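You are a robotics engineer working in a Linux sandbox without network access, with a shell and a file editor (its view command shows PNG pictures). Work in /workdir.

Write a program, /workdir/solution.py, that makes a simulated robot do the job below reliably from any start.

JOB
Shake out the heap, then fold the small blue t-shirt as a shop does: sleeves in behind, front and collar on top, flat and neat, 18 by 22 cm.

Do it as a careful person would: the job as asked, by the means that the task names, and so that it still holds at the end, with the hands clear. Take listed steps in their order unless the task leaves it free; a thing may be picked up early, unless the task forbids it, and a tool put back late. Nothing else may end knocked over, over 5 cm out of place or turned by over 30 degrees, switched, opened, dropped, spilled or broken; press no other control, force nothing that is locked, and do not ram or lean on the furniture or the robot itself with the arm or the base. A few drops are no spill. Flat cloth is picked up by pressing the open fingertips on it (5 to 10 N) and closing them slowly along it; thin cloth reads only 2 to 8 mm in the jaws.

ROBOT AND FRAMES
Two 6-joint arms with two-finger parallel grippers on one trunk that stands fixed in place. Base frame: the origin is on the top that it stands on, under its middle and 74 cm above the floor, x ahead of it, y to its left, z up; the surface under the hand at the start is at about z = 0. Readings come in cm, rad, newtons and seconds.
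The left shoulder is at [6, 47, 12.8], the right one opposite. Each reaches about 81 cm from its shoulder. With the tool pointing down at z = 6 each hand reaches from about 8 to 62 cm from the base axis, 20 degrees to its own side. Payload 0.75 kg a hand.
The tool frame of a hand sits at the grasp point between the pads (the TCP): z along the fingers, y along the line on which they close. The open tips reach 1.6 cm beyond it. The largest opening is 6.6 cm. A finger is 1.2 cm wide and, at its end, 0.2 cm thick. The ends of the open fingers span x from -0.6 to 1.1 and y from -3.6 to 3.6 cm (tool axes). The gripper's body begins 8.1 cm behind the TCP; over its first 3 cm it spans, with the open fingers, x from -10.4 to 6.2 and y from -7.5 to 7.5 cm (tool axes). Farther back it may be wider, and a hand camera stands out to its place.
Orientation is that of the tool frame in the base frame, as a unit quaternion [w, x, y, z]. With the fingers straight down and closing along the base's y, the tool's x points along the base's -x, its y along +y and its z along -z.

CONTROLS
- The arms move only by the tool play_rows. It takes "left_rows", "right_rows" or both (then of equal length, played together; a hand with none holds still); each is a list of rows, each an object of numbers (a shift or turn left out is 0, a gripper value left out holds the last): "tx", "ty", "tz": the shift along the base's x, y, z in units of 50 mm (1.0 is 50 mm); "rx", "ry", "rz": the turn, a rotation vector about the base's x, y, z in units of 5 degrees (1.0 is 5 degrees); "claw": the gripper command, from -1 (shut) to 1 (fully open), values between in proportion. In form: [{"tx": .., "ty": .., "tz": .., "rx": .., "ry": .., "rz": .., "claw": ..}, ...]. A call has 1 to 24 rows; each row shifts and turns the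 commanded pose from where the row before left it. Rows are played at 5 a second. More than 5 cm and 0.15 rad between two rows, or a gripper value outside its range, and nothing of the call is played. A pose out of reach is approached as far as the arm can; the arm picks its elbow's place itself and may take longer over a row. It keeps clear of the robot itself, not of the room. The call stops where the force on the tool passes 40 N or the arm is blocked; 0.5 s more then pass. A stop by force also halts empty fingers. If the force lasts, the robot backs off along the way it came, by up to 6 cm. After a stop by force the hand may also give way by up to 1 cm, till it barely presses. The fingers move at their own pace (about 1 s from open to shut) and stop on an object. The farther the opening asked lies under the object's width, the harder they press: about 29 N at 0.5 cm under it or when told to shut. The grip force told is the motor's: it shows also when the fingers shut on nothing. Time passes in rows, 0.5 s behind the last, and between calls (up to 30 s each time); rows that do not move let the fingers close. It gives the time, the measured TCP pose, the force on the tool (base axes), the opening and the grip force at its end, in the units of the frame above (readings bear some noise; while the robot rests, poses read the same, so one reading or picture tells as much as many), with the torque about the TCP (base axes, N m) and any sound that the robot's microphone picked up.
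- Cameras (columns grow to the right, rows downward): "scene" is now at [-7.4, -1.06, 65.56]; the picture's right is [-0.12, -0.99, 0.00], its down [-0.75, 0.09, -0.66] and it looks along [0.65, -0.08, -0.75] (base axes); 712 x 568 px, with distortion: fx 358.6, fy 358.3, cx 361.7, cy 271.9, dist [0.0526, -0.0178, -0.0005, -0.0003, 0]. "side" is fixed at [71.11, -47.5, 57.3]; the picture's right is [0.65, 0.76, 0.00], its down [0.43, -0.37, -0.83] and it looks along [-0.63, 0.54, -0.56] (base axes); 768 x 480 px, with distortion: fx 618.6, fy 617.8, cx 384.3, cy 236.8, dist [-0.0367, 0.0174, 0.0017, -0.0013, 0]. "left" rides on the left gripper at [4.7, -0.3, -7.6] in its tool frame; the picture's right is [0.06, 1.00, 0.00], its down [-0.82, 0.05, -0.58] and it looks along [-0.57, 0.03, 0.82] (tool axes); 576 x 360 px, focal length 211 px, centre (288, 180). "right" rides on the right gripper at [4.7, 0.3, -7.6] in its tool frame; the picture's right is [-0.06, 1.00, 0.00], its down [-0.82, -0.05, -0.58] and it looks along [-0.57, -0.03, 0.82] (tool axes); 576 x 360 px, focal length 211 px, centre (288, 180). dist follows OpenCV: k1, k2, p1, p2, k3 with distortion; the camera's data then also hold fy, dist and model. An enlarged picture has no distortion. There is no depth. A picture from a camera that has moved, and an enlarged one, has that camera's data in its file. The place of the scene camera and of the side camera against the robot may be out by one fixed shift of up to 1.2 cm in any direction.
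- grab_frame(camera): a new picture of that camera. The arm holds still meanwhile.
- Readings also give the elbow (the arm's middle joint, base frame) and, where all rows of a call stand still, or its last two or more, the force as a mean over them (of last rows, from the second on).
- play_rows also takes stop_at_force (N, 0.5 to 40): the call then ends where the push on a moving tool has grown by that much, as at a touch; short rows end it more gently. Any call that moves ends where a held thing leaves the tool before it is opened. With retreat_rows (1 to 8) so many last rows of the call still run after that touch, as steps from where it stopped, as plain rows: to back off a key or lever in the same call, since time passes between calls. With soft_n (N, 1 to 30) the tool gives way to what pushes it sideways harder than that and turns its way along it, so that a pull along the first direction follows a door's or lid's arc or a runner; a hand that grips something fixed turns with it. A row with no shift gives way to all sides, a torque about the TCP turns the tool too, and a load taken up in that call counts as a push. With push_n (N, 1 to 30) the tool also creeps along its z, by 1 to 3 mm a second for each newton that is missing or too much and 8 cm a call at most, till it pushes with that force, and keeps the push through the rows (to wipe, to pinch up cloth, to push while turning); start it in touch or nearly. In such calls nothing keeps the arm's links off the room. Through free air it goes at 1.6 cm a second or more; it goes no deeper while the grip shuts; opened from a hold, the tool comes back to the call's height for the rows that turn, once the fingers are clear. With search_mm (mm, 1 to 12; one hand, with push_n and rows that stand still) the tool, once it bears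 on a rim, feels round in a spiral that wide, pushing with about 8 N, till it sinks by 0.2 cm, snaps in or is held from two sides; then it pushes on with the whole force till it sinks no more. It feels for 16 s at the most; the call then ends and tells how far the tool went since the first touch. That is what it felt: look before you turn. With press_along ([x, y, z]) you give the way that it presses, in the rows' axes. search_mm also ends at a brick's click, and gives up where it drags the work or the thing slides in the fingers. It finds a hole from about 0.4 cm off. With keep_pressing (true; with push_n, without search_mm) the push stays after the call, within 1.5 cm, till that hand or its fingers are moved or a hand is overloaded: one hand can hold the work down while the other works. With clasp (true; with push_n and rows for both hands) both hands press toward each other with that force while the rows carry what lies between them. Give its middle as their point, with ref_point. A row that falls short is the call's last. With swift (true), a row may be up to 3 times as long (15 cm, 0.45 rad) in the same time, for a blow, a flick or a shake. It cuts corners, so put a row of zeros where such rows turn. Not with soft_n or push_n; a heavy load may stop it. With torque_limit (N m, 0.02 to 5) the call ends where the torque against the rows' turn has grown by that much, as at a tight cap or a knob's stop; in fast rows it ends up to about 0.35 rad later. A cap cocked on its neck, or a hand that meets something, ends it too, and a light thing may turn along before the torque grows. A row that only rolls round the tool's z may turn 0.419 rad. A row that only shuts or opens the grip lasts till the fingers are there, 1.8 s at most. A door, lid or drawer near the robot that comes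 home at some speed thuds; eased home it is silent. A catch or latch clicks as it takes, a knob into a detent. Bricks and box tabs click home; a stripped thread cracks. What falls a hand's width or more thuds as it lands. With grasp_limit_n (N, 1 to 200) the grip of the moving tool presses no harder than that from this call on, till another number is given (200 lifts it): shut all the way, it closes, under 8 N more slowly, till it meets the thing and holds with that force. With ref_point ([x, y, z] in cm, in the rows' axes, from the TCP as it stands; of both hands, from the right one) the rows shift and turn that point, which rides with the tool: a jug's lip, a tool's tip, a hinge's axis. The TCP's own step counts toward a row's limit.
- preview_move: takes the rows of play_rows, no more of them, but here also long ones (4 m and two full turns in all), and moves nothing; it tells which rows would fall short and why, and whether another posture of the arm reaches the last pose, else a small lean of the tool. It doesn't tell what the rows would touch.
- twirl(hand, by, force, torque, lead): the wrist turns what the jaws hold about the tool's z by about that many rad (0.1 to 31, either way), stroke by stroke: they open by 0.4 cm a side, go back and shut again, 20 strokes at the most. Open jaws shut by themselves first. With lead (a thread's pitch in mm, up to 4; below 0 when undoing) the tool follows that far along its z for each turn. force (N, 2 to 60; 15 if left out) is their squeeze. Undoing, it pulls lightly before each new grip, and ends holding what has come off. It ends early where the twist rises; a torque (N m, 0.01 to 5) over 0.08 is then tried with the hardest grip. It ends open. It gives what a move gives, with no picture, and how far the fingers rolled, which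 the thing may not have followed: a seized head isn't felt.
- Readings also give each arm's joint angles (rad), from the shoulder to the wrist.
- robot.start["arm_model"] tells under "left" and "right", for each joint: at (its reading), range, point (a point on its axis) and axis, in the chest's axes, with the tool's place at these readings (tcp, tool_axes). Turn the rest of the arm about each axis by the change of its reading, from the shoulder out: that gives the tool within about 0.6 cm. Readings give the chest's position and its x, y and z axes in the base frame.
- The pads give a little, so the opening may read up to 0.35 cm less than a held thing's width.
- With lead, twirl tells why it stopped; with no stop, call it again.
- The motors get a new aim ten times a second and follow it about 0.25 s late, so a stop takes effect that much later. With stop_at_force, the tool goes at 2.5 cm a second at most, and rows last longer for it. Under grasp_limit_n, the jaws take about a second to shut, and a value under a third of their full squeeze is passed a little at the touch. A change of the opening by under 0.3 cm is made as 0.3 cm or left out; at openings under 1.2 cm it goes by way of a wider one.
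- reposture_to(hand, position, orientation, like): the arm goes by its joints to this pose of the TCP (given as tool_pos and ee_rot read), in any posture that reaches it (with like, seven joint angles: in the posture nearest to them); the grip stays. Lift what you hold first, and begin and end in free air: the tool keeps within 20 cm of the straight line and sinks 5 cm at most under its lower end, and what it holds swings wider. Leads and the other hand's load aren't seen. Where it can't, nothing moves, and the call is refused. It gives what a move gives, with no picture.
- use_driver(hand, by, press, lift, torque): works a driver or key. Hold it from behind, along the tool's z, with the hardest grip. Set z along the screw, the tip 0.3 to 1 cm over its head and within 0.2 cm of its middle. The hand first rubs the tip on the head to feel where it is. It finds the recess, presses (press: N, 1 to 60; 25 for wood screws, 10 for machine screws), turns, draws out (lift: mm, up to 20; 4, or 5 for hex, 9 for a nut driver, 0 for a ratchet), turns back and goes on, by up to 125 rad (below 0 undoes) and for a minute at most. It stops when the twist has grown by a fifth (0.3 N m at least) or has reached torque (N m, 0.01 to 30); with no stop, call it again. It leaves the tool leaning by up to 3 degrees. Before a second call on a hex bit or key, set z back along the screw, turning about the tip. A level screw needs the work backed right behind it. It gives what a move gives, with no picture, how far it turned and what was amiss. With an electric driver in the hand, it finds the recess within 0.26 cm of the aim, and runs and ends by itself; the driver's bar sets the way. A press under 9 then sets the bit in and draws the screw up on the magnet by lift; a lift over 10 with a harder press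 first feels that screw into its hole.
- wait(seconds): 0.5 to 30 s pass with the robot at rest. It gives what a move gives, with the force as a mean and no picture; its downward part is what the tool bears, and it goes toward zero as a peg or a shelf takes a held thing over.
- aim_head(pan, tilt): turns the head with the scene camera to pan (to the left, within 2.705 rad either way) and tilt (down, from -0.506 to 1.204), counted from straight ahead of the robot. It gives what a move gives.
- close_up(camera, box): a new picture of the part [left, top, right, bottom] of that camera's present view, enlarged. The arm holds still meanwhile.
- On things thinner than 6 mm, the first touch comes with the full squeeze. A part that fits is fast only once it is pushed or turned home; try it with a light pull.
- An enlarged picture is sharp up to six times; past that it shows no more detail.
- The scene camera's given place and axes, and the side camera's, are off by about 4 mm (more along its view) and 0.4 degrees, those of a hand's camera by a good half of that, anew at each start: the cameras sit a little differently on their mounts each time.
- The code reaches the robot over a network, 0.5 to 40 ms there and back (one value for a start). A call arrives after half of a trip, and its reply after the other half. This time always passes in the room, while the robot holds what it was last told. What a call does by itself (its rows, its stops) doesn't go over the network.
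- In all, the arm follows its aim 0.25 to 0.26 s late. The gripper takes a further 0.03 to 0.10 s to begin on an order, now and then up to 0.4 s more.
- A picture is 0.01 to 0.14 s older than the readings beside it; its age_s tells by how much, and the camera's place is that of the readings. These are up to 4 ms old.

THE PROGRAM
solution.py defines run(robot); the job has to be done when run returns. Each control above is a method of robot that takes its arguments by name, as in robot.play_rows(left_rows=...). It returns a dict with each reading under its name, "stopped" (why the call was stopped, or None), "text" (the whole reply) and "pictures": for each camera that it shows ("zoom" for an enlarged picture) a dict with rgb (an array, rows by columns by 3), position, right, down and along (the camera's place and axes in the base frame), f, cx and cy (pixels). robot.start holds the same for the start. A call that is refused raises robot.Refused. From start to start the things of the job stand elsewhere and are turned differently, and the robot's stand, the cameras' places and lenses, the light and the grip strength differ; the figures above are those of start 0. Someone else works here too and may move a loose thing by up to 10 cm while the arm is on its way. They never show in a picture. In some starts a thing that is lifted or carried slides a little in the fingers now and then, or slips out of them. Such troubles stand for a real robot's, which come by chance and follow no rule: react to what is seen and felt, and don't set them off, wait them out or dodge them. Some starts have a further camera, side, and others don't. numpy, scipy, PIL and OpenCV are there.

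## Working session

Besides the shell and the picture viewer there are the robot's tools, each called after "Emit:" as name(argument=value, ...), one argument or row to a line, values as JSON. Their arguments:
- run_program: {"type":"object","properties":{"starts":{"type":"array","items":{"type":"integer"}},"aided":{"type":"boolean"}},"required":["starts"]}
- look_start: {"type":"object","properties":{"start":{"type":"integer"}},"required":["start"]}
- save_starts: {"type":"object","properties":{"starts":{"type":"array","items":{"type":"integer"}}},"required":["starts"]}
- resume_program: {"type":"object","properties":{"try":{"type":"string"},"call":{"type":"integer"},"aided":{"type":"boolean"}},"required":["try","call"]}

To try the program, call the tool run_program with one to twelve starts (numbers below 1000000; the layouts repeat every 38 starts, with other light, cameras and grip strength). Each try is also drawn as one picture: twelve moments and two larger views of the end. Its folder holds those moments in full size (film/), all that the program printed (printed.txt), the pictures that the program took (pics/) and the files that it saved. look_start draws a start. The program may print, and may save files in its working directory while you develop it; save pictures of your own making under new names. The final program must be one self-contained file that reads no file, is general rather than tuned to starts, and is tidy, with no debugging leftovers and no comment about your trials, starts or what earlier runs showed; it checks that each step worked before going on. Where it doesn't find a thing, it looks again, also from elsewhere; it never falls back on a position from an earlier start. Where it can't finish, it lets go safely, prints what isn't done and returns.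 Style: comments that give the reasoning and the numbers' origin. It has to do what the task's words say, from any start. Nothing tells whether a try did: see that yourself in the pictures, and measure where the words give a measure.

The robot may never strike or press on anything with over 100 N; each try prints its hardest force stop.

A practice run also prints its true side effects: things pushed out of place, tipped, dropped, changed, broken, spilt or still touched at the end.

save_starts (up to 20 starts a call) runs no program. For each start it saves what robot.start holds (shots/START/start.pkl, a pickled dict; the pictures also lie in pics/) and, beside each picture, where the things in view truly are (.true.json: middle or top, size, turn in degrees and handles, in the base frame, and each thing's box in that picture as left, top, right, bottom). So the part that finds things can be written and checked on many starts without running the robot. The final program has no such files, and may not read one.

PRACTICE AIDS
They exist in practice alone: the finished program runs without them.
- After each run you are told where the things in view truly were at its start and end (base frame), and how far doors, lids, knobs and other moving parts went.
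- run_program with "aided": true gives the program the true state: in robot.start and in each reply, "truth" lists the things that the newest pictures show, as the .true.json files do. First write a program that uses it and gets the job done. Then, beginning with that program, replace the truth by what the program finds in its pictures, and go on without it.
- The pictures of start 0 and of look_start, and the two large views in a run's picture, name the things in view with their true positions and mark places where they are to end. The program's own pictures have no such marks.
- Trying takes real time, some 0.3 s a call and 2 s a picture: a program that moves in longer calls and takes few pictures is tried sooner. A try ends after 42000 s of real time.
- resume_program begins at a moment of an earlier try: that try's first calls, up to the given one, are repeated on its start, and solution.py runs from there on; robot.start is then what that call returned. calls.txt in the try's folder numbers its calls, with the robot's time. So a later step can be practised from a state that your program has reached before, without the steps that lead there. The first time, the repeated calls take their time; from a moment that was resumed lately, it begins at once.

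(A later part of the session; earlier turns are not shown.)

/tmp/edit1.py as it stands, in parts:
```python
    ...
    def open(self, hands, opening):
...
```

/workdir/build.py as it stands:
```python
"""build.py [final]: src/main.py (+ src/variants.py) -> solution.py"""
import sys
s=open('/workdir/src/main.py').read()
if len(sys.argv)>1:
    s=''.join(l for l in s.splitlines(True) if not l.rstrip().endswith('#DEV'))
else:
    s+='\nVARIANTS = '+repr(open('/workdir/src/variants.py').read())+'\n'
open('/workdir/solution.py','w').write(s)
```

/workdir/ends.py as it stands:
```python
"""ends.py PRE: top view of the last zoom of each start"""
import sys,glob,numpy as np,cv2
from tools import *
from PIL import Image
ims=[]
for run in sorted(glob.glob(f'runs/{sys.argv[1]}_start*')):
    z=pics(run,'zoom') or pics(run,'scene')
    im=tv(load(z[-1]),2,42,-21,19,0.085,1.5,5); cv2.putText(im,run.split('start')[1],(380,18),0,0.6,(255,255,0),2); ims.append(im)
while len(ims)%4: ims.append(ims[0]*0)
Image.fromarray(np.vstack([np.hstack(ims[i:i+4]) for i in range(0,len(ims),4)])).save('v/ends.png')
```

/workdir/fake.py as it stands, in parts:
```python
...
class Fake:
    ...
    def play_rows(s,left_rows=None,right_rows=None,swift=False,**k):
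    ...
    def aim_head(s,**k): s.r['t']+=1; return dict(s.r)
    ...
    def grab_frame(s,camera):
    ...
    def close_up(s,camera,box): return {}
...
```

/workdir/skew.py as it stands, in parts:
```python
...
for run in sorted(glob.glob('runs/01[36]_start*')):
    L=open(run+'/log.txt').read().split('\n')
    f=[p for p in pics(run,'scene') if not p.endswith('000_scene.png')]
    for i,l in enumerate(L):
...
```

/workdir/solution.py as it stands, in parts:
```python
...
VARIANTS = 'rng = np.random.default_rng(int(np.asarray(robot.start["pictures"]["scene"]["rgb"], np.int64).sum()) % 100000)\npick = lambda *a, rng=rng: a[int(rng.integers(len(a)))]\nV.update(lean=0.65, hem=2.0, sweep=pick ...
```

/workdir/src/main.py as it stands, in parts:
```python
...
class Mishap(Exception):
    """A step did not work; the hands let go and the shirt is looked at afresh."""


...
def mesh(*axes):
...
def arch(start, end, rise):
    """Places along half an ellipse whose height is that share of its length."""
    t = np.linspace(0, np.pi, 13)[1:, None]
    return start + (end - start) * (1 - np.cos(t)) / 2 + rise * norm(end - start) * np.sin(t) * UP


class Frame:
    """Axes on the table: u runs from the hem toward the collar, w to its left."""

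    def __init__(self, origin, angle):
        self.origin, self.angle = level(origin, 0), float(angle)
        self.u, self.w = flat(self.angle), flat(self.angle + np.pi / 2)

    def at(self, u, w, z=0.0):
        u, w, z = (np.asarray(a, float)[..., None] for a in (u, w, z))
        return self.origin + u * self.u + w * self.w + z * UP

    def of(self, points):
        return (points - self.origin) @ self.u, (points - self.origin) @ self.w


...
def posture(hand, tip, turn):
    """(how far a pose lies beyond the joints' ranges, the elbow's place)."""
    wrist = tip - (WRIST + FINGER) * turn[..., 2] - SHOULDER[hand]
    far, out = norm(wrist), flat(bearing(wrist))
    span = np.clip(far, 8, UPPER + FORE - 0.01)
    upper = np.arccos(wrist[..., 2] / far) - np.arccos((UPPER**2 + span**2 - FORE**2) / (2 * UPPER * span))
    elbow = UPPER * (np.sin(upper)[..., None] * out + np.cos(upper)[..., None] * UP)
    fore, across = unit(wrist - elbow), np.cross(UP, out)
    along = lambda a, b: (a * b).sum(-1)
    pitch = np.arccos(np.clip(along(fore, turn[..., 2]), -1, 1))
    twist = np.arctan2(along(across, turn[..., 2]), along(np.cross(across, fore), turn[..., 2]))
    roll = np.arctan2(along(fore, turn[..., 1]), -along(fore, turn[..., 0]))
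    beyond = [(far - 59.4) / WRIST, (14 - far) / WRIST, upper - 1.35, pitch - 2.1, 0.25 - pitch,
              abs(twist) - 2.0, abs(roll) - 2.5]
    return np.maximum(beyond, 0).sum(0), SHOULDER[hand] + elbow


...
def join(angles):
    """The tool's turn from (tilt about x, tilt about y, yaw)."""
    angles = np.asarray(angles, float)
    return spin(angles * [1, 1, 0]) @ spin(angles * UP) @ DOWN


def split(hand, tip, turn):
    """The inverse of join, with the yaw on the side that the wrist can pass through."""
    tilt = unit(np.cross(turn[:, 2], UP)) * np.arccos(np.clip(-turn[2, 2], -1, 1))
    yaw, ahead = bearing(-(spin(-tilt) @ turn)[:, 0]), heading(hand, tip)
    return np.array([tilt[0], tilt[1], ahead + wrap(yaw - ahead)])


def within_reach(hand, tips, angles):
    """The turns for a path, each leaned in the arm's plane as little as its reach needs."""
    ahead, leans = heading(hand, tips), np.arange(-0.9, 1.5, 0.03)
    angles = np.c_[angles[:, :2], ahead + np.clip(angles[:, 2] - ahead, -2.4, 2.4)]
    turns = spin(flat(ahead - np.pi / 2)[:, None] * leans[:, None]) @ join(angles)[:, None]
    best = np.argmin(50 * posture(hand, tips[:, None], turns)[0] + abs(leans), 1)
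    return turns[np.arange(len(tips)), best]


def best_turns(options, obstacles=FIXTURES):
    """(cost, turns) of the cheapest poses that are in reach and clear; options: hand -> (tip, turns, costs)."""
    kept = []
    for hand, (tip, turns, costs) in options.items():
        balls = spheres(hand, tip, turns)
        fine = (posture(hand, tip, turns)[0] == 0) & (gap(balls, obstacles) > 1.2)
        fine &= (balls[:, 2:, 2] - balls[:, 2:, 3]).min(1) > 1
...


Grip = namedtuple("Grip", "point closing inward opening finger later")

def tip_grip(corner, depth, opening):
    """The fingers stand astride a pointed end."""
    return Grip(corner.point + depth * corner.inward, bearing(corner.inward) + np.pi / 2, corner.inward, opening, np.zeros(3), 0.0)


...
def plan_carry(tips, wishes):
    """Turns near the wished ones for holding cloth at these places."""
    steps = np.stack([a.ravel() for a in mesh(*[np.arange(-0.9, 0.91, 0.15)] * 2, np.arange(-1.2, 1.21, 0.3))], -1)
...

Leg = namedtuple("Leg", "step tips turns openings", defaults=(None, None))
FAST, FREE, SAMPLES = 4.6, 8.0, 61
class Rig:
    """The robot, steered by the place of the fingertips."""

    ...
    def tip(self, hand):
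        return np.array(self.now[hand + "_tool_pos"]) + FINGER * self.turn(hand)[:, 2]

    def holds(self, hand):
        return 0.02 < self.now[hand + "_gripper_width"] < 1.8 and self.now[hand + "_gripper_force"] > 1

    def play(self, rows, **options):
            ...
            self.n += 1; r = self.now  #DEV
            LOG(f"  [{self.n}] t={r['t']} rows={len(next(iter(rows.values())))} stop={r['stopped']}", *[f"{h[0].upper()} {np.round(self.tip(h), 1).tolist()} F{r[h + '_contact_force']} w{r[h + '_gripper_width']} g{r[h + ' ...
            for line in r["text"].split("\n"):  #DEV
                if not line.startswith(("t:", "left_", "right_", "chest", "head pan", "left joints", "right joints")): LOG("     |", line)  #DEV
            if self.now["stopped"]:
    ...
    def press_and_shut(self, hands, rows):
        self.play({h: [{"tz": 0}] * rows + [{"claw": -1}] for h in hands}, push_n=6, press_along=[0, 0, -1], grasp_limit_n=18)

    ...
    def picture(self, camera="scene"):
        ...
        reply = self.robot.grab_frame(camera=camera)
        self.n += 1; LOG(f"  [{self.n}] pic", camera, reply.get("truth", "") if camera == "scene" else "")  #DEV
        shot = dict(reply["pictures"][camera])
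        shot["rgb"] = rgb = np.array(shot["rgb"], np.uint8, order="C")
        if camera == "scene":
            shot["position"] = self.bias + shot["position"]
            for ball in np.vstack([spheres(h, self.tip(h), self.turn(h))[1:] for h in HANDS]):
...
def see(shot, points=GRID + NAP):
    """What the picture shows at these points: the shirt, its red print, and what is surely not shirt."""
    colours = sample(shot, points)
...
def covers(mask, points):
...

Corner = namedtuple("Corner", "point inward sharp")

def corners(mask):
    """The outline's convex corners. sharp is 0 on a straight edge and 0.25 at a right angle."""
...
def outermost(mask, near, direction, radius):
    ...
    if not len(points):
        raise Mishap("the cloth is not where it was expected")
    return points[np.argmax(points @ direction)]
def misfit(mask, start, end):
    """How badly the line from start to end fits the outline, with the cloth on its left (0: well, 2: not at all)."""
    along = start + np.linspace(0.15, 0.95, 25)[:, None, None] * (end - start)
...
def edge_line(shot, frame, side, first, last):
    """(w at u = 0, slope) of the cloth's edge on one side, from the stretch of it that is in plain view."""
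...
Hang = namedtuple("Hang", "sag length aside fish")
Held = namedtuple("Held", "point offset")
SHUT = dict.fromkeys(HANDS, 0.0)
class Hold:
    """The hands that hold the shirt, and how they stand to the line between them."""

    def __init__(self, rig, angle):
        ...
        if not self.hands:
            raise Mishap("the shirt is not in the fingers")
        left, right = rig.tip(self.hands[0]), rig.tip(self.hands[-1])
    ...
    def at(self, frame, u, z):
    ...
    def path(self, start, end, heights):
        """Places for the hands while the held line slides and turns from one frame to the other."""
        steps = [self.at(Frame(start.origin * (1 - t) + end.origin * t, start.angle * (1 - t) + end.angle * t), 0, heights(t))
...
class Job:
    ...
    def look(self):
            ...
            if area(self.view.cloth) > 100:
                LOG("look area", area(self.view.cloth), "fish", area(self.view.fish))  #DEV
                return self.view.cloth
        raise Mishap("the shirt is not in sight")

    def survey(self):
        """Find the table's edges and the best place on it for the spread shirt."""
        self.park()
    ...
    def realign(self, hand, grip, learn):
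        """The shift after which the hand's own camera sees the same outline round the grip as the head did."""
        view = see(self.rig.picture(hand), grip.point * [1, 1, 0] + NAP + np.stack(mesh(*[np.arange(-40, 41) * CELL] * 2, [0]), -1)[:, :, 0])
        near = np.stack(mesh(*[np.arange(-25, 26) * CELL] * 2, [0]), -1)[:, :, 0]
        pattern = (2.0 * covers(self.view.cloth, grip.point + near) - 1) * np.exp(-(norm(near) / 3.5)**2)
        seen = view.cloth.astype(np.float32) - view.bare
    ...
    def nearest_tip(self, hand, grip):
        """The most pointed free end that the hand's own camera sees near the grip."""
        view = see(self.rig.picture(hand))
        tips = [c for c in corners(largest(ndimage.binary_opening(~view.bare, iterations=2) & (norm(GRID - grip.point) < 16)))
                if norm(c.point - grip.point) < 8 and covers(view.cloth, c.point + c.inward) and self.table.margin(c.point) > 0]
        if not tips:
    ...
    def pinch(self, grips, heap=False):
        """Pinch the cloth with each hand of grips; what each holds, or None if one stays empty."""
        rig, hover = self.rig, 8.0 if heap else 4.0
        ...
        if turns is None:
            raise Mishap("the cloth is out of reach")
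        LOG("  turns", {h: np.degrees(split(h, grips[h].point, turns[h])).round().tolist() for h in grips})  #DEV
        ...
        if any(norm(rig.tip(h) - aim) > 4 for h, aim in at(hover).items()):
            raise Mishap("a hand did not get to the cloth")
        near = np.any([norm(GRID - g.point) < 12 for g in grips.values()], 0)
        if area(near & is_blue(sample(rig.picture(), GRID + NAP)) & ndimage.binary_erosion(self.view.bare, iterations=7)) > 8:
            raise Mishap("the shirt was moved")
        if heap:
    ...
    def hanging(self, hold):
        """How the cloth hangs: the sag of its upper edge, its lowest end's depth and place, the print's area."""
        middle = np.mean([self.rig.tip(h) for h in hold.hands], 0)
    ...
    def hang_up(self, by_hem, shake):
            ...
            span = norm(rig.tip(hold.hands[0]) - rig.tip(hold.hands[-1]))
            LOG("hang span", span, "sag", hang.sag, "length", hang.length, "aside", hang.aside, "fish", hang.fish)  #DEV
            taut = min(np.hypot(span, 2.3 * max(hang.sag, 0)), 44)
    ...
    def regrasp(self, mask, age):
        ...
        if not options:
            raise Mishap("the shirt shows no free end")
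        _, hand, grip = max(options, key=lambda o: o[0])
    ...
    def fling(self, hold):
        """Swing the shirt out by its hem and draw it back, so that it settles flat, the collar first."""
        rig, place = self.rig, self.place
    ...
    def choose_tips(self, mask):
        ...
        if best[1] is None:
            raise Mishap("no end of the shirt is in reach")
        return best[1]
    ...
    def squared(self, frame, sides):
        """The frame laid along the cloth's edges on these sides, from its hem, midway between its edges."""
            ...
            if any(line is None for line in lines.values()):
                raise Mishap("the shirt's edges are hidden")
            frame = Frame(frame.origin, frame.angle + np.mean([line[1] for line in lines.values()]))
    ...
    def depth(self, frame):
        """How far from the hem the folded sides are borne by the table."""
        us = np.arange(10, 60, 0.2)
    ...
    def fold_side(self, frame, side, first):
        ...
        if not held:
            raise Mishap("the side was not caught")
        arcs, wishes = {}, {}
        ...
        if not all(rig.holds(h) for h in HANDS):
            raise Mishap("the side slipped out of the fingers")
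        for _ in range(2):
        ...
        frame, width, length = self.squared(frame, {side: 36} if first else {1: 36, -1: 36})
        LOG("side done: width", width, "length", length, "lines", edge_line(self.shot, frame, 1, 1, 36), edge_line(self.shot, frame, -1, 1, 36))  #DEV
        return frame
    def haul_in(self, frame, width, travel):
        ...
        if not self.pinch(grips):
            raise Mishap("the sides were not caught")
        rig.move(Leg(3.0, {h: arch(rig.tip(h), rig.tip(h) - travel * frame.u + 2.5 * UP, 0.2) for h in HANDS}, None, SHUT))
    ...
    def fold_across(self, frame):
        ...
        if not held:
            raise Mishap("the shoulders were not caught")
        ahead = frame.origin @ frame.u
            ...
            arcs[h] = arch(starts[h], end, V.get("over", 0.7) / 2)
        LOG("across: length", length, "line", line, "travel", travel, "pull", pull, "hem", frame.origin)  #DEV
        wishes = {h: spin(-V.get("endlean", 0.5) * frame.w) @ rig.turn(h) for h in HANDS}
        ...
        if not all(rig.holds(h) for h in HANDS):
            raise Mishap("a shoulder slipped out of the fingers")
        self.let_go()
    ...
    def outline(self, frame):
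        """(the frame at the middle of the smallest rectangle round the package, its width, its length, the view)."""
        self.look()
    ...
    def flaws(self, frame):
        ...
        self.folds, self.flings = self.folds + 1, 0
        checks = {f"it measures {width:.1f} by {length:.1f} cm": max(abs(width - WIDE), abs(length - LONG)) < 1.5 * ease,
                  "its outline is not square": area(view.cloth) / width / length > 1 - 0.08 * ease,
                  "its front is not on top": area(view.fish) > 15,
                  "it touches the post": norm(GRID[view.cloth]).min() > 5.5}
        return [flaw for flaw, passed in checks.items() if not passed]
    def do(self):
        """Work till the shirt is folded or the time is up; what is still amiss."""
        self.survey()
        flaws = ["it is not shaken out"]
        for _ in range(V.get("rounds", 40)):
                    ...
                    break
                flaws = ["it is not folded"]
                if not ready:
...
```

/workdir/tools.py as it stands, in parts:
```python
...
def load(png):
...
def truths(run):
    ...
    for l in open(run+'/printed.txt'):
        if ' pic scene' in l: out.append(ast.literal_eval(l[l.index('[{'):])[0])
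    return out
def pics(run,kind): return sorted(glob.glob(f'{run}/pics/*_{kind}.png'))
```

View /workdir/v/steps.png

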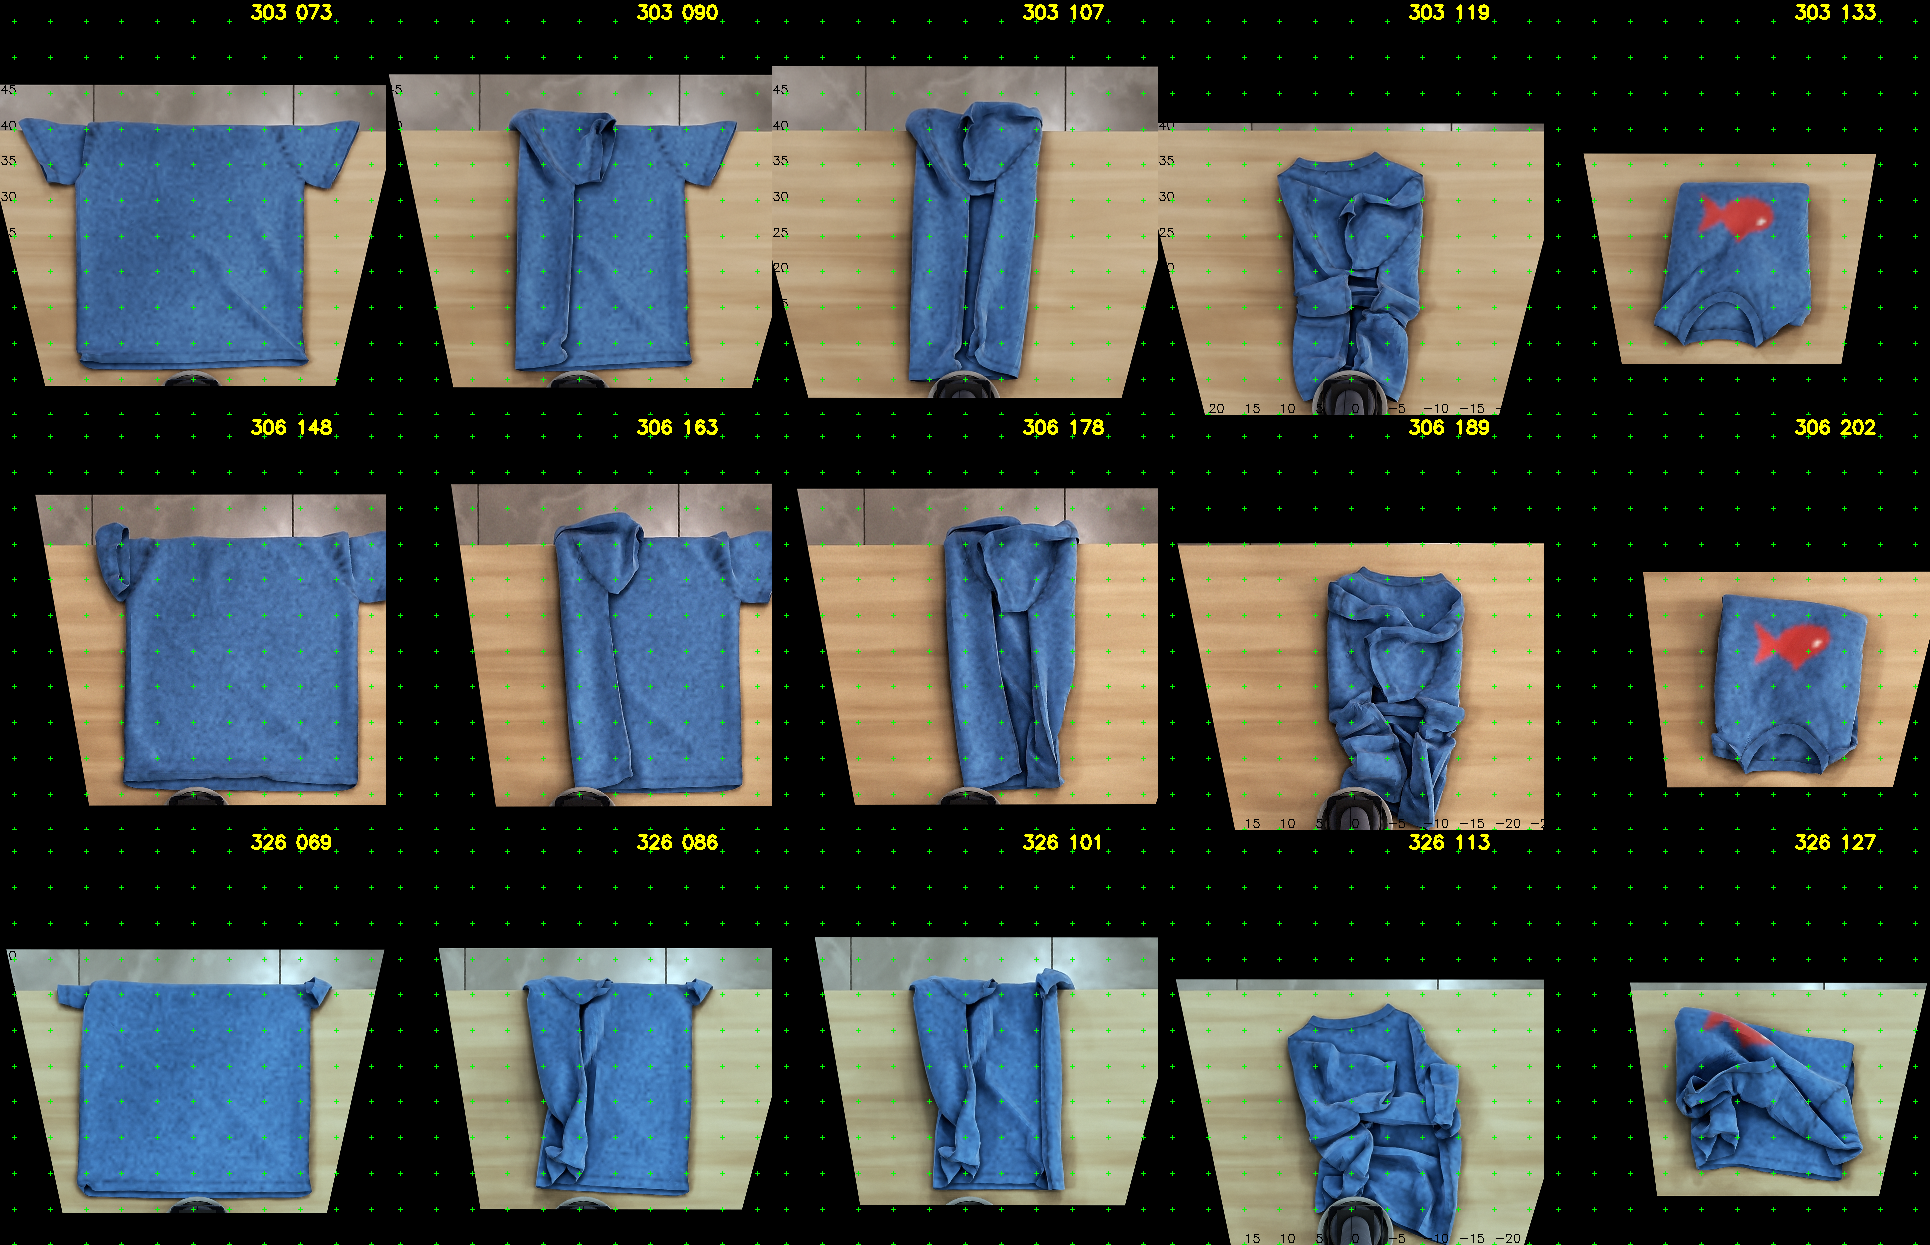

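```bash
cd /workdir && cat > asym.py <<'EOF'
import sys,re,glob,ast,numpy as np,cv2
sys.path.insert(0,'src'); import main as M
M.LOG=lambda *a:None
from tools import *
class J(M.Job):
    def __init__(s): pass
def horns(mask,frame):
    cs=[(frame.of(c.point),c.sharp) for c in M.corners(mask)]
    return [(float(u),float(w),round(float(s),2)) for (u,w),s in cs if u>38 and abs(w)<12]
def neck(mask,frame):
    ws=np.arange(-15,15.01,.2); us=np.arange(30,50,.2)
    c=M.covers(mask,frame.at(*M.mesh(us,ws))); top=30+c.sum(0)*.2
    n=45; best=min(range(n,len(ws)-n),key=lambda i:np.std(top[i-n:i+n+1]-top[i-n:i+n+1][::-1]))
    return ws[best],top.max()
for run in sorted(glob.glob('runs/01[236]_start*')):
    L=open(run+'/log.txt').read().split('\n')
    f=[p for p in pics(run,'scene') if not p.endswith('000_scene.png')]
    for i,l in enumerate(L):
        if not l.startswith('== fold'): continue
        d=[k for k in range(i,len(L)) if L[k].startswith('side done') or L[k].startswith('MISHAP')]
        if not d or L[d[0]].startswith('MISHAP'): continue
        j=J(); j.shot=load(f[sum(' pic scene' in x for x in L[:i])-1]); j.view=M.see(j.shot)
        try: fr,w,ln=j.squared(M.Frame((8,0),0),{1:21,-1:21})
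        except M.Mishap: continue
        h0=horns(j.view.cloth,fr); n0=neck(j.view.cloth,fr); r0=M.edge_line(j.shot,fr,-1,1,21)
        s=load(f[sum(' pic scene' in x for x in L[:d[0]])-1]); v=M.see(s)
        h1=horns(v.cloth,fr); r1=M.edge_line(s,fr,-1,1,21); e=M.edge_line(s,fr,1,1,36)
        if e is None or r1 is None: continue
        g=lambda h:min([x[1] for x in h],default=np.nan)
        print(run[5:],'x%.0f a%.1f len %.1f'%(fr.origin[0],np.degrees(fr.angle),ln),'horns',[round(x[1],1) for x in h0],'neck %.1f'%n0[0],'| slide hem %.1f u20 %.1f collar %.1f'%(r1@[1,2]-r0@[1,2],r1@[1,20]-r0@[1,20],g(h1)-g(h0)),'| fold u2 %.1f u38 %.1f'%(e@[1,2],e@[1,38]),'from collar %.1f'%(e@[1,38]-g(h1)-5.5))
EOF
python3 asym.py
```

```text
012_start192 x12 a-1.6 len 30.0 horns [] neck -6.0 | slide hem 0.3 u20 2.1 collar nan | fold u2 7.7 u38 10.1 from collar nan
012_start193 x11 a4.2 len 44.7 horns [-4.4, 4.4] neck -0.2 | slide hem 1.6 u20 0.2 collar 0.5 | fold u2 8.9 u38 9.1 from collar 7.6
012_start203 x12 a1.3 len 43.5 horns [-4.5, 5.7] neck 0.4 | slide hem 0.8 u20 1.3 collar 1.2 | fold u2 7.9 u38 9.3 from collar 7.1
012_start219 x11 a-4.7 len 40.4 horns [] neck 0.6 | slide hem 1.2 u20 1.1 collar nan | fold u2 7.4 u38 10.4 from collar 13.9
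012_start224 x11 a0.4 len 37.7 horns [] neck 1.4 | slide hem 1.2 u20 1.1 collar nan | fold u2 7.4 u38 10.4 from collar 2.4
013_start255 x12 a0.3 len 44.8 horns [-4.0, 5.2] neck 0.8 | slide hem 0.6 u20 0.8 collar 1.0 | fold u2 7.8 u38 10.3 from collar 7.8
013_start262 x8 a-3.4 len 37.4 horns [] neck 5.6 | slide hem 0.8 u20 0.7 collar nan | fold u2 9.6 u38 9.1 from collar nan
013_start265 x3 a-0.8 len 37.5 horns [] neck 6.0 | slide hem 1.1 u20 0.5 collar nan | fold u2 9.3 u38 8.9 from collar nan
013_start266 x11 a-0.3 len 44.2 horns [-3.7, 5.3] neck 0.8 | slide hem 0.8 u20 1.0 collar 1.0 | fold u2 8.4 u38 10.3 from collar 7.4
013_start267 x13 a-2.6 len 43.6 horns [-3.8, 5.8] neck 1.0 | slide hem 1.4 u20 1.1 collar 0.8 | fold u2 9.0 u38 10.2 from collar 7.7
013_start268 x5 a0.1 len 36.4 horns [] neck -0.4 | slide hem 1.2 u20 0.9 collar nan | fold u2 8.3 u38 9.5 from collar nan
013_start271 x10 a-3.5 len 44.0 horns [-3.7, 5.3] neck 0.6 | slide hem 1.0 u20 0.8 collar 0.5 | fold u2 7.6 u38 10.1 from collar 7.8
013_start271 x9 a-1.7 len 43.6 horns [-5.7, 4.5] neck -0.6 | slide hem 1.4 u20 0.8 collar 1.2 | fold u2 8.6 u38 9.8 from collar 8.8
013_start273 x12 a2.2 len 43.5 horns [-3.5, 3.8] neck 0.4 | slide hem 0.4 u20 0.4 collar -0.2 | fold u2 8.3 u38 9.9 from collar 8.0
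013_start275 x8 a3.8 len 42.7 horns [-3.5, 5.9] neck 0.8 | slide hem -0.2 u20 0.1 collar 0.0 | fold u2 9.1 u38 9.8 from collar 7.8
013_start279 x11 a1.5 len 43.9 horns [-4.4, 5.2] neck 0.4 | slide hem 0.2 u20 1.0 collar 1.0 | fold u2 6.8 u38 10.2 from collar 8.0
013_start283 x11 a-0.2 len 40.2 horns [] neck -3.8 | slide hem 0.7 u20 1.2 collar nan | fold u2 6.5 u38 8.8 from collar 6.2
013_start283 x11 a0.7 len 41.4 horns [] neck -5.4 | slide hem 0.8 u20 0.6 collar nan | fold u2 6.9 u38 10.2 from collar -5.9
016_start300 x7 a-3.8 len 41.0 horns [] neck 1.0 | slide hem 0.8 u20 0.8 collar nan | fold u2 7.9 u38 9.9 from collar -5.2
016_start303 x7 a-0.0 len 34.8 horns [] neck -6.0 | slide hem 0.0 u20 0.5 collar nan | fold u2 8.4 u38 7.7 from collar nan
016_start306 x6 a-0.1 len 37.0 horns [] neck 1.4 | slide hem 0.2 u20 0.6 collar nan | fold u2 7.6 u38 10.2 from collar 4.3
016_start308 x7 a-2.3 len 44.9 horns [-4.0, 5.2] neck 0.8 | slide hem 0.7 u20 0.8 collar 1.2 | fold u2 8.2 u38 8.0 from collar 5.4
016_start308 x7 a-4.3 len 44.6 horns [-5.3, 5.1] neck -0.0 | slide hem -0.5 u20 0.1 collar 1.7 | fold u2 9.2 u38 8.2 from collar 6.3
016_start312 x12 a8.6 len 42.5 horns [-6.5, 3.7] neck -0.6 | slide hem -0.1 u20 0.7 collar 1.6 | fold u2 9.7 u38 9.7 from collar 9.1
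016_start314 x11 a-12.4 len 42.9 horns [-1.0, 7.4] neck 2.0 | slide hem -0.2 u20 0.0 collar 0.0 | fold u2 8.5 u38 9.5 from collar 5.0
016_start316 x10 a2.2 len 43.6 horns [-5.6, 4.8] neck -0.2 | slide hem 0.3 u20 0.4 collar 1.4 | fold u2 9.1 u38 9.4 from collar 8.1
016_start321 x7 a-4.1 len 43.3 horns [-4.4, 6.0] neck 0.8 | slide hem 1.0 u20 1.2 collar 1.2 | fold u2 8.7 u38 8.9 from collar 6.6
016_start322 x10 a-4.9 len 44.3 horns [-2.1, 6.0] neck 1.4 | slide hem 0.2 u20 0.8 collar 0.4 | fold u2 8.1 u38 10.2 from collar 6.5
016_start326 x7 a-1.2 len 31.3 horns [] neck 3.0 | slide hem 1.1 u20 0.6 collar nan | fold u2 4.8 u38 8.6 from collar nan
016_start333 x6 a-4.9 len 45.0 horns [-3.6, 5.3] neck 1.0 | slide hem 0.9 u20 0.6 collar 0.3 | fold u2 9.5 u38 8.3 from collar 6.1
016_start335 x11 a1.4 len 43.7 horns [-3.8, 6.0] neck 1.0 | slide hem 0.6 u20 1.2 collar 1.4 | fold u2 6.7 u38 9.8 from collar 6.6
```

```bash
cd /workdir && cp src/main.py src/main_016.py && cat > src/p1.py <<'EOF'
"""Shake out a heaped T-shirt and fold it as a shop does: sleeves behind, front and collar on top, 18 by 22 cm.

1. Two free ends of the heap are lifted and shaken. The cloth is drawn out over the table, and one hand at a time
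   moves on to the end farthest from the other, till the hem shows. Held by the hem's corners with its print toward
   the robot, the shirt is flung out and settles flat on its face, the collar away from the robot.
2. Each side goes onto the back with its sleeve. Then the shoulders are carried over onto the hem, which halves the
   length and turns the front and the collar up.
3. The package is patted flat and measured. If it is not right, it is shaken out and folded anew.

Lengths are in cm, angles in rad and places in the base frame, unless said otherwise.
"""
from collections import namedtuple

import cv2
import numpy as np
from scipy import ndimage
from scipy.spatial.transform import Rotation

V = {}  #DEV
def LOG(*a):  #DEV
    with open("log.txt", "a") as f:  #DEV
        print(*[np.round(x, 2).tolist() if isinstance(x, (np.ndarray, float, np.floating)) else x for x in a], file=f)  #DEV
# The shirt's measures when flat. From the hem, its armpits are at 26 and its cuffs' tips at 32, 24 off the middle.
BODY, LENGTH = 31.5, 43.5
WIDE, LONG = 18.0, 22.0  # the package asked for
REDO_TILL, GIVE_UP = 480, 640  # s; one round of shaking out and folding takes about 170

HANDS = ("left", "right")
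SIDE = {"left": 1, "right": -1}
HAND = {1: "left", -1: "right"}
UP = np.array([0.0, 0.0, 1.0])


class Mishap(Exception):
    """A step did not work; the hands let go and the shirt is looked at afresh."""


# ---------------------------------------------------------------- geometry

def norm(v):
    return np.linalg.norm(v, axis=-1)


def unit(v):
    return v / np.maximum(norm(v), 1e-9)[..., None]


def wrap(angle):
    return (angle + np.pi) % (2 * np.pi) - np.pi


def bearing(v):
    return np.arctan2(v[..., 1], v[..., 0])


def flat(angle):
    """Level unit vectors with these bearings."""
    return np.stack([np.cos(angle), np.sin(angle), np.zeros_like(angle)], -1)


def level(point, z):
    """The point put at height z."""
    return np.array([point[0], point[1], z], float)


def spin(vectors):
    """The matrices of these rotation vectors."""
    vectors = np.asarray(vectors, float)
    return Rotation.from_rotvec(vectors.reshape(-1, 3)).as_matrix().reshape(vectors.shape + (3,))


def turns_between(matrices):
    """The rotation vectors that lead from each matrix to the next."""
    return Rotation.from_matrix(matrices[1:] @ matrices[:-1].transpose(0, 2, 1)).as_rotvec()


def mesh(*axes):
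    return np.meshgrid(*axes, indexing="ij")


def lattice(xs, ys):
    """The points of a level grid at z = 0."""
    return np.stack(mesh(xs, ys, [0.0]), -1)[:, :, 0]


def arch(start, end, rise):
    """Places along half an ellipse whose height is that share of its length."""
    t = np.linspace(0, np.pi, 13)[1:, None]
    return start + (end - start) * (1 - np.cos(t)) / 2 + rise * norm(end - start) * np.sin(t) * UP


class Frame:
    """Axes on the table: u runs from the hem toward the collar, w to its left."""

    def __init__(self, origin, angle):
        self.origin, self.angle = level(origin, 0), float(angle)
        self.u, self.w = flat(self.angle), flat(self.angle + np.pi / 2)

    def at(self, u, w, z=0.0):
        u, w, z = (np.asarray(a, float)[..., None] for a in (u, w, z))
        return self.origin + u * self.u + w * self.w + z * UP

    def of(self, points):
        return (points - self.origin) @ self.u, (points - self.origin) @ self.w


# ---------------------------------------------------------------- the arms

# Both hands work close to each other, to the post and to the end of their reach, so poses are chosen on a light
# model of the arms. A pose is a tip (the point between the fingertips) and a turn (the tool's axes as columns).
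# The shoulders and the fingers' length beyond the TCP are the data sheet's, the links' lengths the arm model's.
SHOULDER = {h: np.array([6.0, 47.0 * SIDE[h], 12.8]) for h in HANDS}
UPPER, FORE, WRIST, FINGER = 30.6, 30.0, 20.0, 1.6
DOWN = np.diag([-1.0, 1.0, -1.0])  # the turn with the fingers straight down, closing along y
# Balls (x, y, z, radius) in tool axes from the tip: the fingers, the data sheet's gripper body, camera and wrist.
GRIPPER = np.array([[0, 0, -1.6, 1.2], [0, 0, -4.6, 2.6], [0, -2.5, -7.6, 2.5], [0, 2.5, -7.6, 2.5],
                    [0, -5.2, -11.4, 2.8], [0, 5.2, -11.4, 2.8], [0, 0, -11.6, 4], [-7.6, 0, -12.6, 3.6],
                    [4.2, 0, -10.6, 2.4], [0, 0, -16.6, 3.8], [0, 0, -21.6, 3.8]])
# Balls round the post, which rises from the origin toward the head, and round the arms' two mounts.
FIXTURES = np.array([[0, 0, 2, 5.5], [-0.8, 0, 8, 3.7], [-2, 0, 14, 3.6], [-3.3, 0, 20, 3.6], [-4.6, 0, 26, 3.6],
                     [-6, 0, 32, 3.6], [6, 47, 5, 9.5], [6, -47, 5, 9.5]])
SLACK = 1.2  # how far a hand may be from where it is read; twice that is kept between the two arms


def heading(hand, tip):
    return bearing(tip - SHOULDER[hand])


def posture(hand, tip, turn):
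    """(how far a pose lies beyond the joints' ranges, the elbow's place)."""
    def along(a, b):
        return (a * b).sum(-1)

    wrist = tip - (WRIST + FINGER) * turn[..., 2] - SHOULDER[hand]
    far, out = norm(wrist), flat(bearing(wrist))
    span = np.clip(far, 8, UPPER + FORE - 0.01)
    upper = np.arccos(wrist[..., 2] / far) - np.arccos((UPPER**2 + span**2 - FORE**2) / (2 * UPPER * span))
    elbow = UPPER * (np.sin(upper)[..., None] * out + np.cos(upper)[..., None] * UP)
    fore, across = unit(wrist - elbow), np.cross(UP, out)
    pitch = np.arccos(np.clip(along(fore, turn[..., 2]), -1, 1))
    twist = np.arctan2(along(across, turn[..., 2]), along(np.cross(across, fore), turn[..., 2]))
    roll = np.arctan2(along(fore, turn[..., 1]), -along(fore, turn[..., 0]))
    # The limits lie a little inside the arm model's ranges, and clear of a straight elbow or wrist.
    beyond = [(far - (UPPER + FORE - SLACK)) / WRIST, (14 - far) / WRIST, upper - 1.35, pitch - 2.1, 0.25 - pitch,
              abs(twist) - 2.0, abs(roll) - 2.5]
    return np.maximum(beyond, 0).sum(0), SHOULDER[hand] + elbow


def spheres(hand, tip, turn):
    """Balls (x, y, z, radius) that cover the gripper and the forearm, which is as thick as the wrist."""
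    centres = np.asarray(tip)[..., None, :] + GRIPPER[:, :3] @ np.swapaxes(turn, -1, -2)
    wrist, elbow = centres[..., -1:, :], posture(hand, tip, turn)[1][..., None, :]
    centres = np.concatenate([centres, wrist + np.linspace(1 / 6, 1, 6)[:, None] * (elbow - wrist)], -2)
    radii = np.broadcast_to(np.r_[GRIPPER[:, 3], [GRIPPER[-1, 3]] * 6][:, None], centres.shape[:-1] + (1,))
    return np.concatenate([centres, radii], -1)


def gap(a, b):
    """The least room between two sets of balls."""
    a, b = a[..., :, None, :], b[..., None, :, :]
    return (norm(a[..., :3] - b[..., :3]) - a[..., 3] - b[..., 3]).min((-1, -2))


def join(angles):
    """The tool's turn from (tilt about x, tilt about y, yaw)."""
    angles = np.asarray(angles, float)
    return spin(angles * [1, 1, 0]) @ spin(angles * UP) @ DOWN


def split(hand, tip, turn):
    """The inverse of join, with the yaw on the side that the wrist can pass through."""
    tilt = unit(np.cross(turn[:, 2], UP)) * np.arccos(np.clip(-turn[2, 2], -1, 1))
    yaw, ahead = bearing(-(spin(-tilt) @ turn)[:, 0]), heading(hand, tip)
    return np.array([tilt[0], tilt[1], ahead + wrap(yaw - ahead)])


def within_reach(hand, tips, angles):
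    """The turns for a path, each leaned in the arm's plane as little as its reach needs."""
    ahead, leans = heading(hand, tips), np.arange(-0.9, 1.5, 0.03)
    angles = np.c_[angles[:, :2], ahead + np.clip(angles[:, 2] - ahead, -2.4, 2.4)]  # inside the roll's limit
    turns = spin(flat(ahead - np.pi / 2)[:, None] * leans[:, None]) @ join(angles)[:, None]
    best = np.argmin(50 * posture(hand, tips[:, None], turns)[0] + abs(leans), 1)
    return turns[np.arange(len(tips)), best]


def best_turns(options, obstacles=FIXTURES):
    """(cost, turns) of the cheapest poses that are in reach and clear; options: hand -> (tip, turns, costs)."""
    kept = []
    for hand, (tip, turns, costs) in options.items():
        balls = spheres(hand, tip, turns)
        fine = (posture(hand, tip, turns)[0] == 0) & (gap(balls, obstacles) > SLACK)
        fine &= (balls[:, 2:, 2] - balls[:, 2:, 3]).min(1) > 1  # only the fingers come down to the table
        order = np.flatnonzero(fine)[np.argsort(costs[fine])][:250]
        if not len(order):
            return np.inf, None
        kept.append((costs[order], turns[order], balls[order]))
    if len(kept) == 1:
        return kept[0][0][0], dict.fromkeys(options, kept[0][1][0])
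    best, (costs, turns, balls) = (np.inf, None), kept[1]
    for cost, turn, own in zip(*kept[0]):
        if cost + costs[0] >= best[0]:
            break
        free = np.flatnonzero(gap(balls, own) > 2 * SLACK)
        if len(free) and cost + costs[free[0]] < best[0]:
            best = cost + costs[free[0]], dict(zip(options, (turn, turns[free[0]])))
    return best


# point: between the fingertips; closing: the bearing of the line on which they close; inward: where more cloth
# lies, for a second try; finger: from point to the fingertip whose place matters; later: the roll still to come.
Grip = namedtuple("Grip", "point closing inward opening finger later", defaults=(np.zeros(3), 0.0))


def tip_grip(corner, depth, opening):
    """The fingers stand astride a pointed end."""
    return Grip(corner.point + depth * corner.inward, bearing(corner.inward) + np.pi / 2, corner.inward, opening)


def edge_grip(edge, across, depth, inward, later=0.0):
    """One fingertip lands on the cloth, depth inside its edge, the other on the table just beyond it."""
    opening = depth + SLACK
    return Grip(edge + (depth - opening / 2) * across, bearing(across), unit(inward), opening,
                opening / 2 * across, later)


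def finger_of(grip, turns):
    """From the tip to the fingertip that lands on the cloth."""
    closing = turns[..., 1]
    return closing * np.copysign(norm(grip.finger), closing @ grip.finger)[..., None]


def spot_of(grip, turns):
    """The tip's place on the table that brings this fingertip to its spot, however the hand is turned."""
    return (grip.point + grip.finger - finger_of(grip, turns)) * [1, 1, 0]


def plan_pinch(grips, obstacles):
    """(cost, turns) for pinching: both fingertips level, so the tool leans only about the closing line."""
    options = {}
    for hand, grip in grips.items():
        yaw, lean = (a.ravel() for a in mesh(np.radians(np.arange(0, 360, 15)), np.radians(np.arange(-48, 49, 4))))
        off = wrap(2 * yaw) / 2
        yaw = yaw + grip.closing + np.pi / 2
        turns = join(yaw[:, None] * UP) @ spin(lean[:, None] * [0, 1, 0])
        roll = wrap(yaw - heading(hand, grip.point))
        # Upright fingers matter most, then the closing line, least the wrist's room to roll now and later.
        costs = 1.5 * lean**2 + 0.6 * off**2 + 0.03 * roll**2 + 0.06 * (roll + grip.later)**2
        # Near its shoulder the soft arm tips in its own plane under a push, which would raise one fingertip.
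        radial = (grip.point - SHOULDER[hand]) * [1, 1, 0]
        costs += 2 * (turns[..., 1] @ unit(radial))**2 * np.clip((36 - norm(radial)) / 8, 0, 1)
        spots = spot_of(grip, turns)
        high = posture(hand, spots + 4 * UP, turns)[0] == 0  # the hand must also be able to hover there
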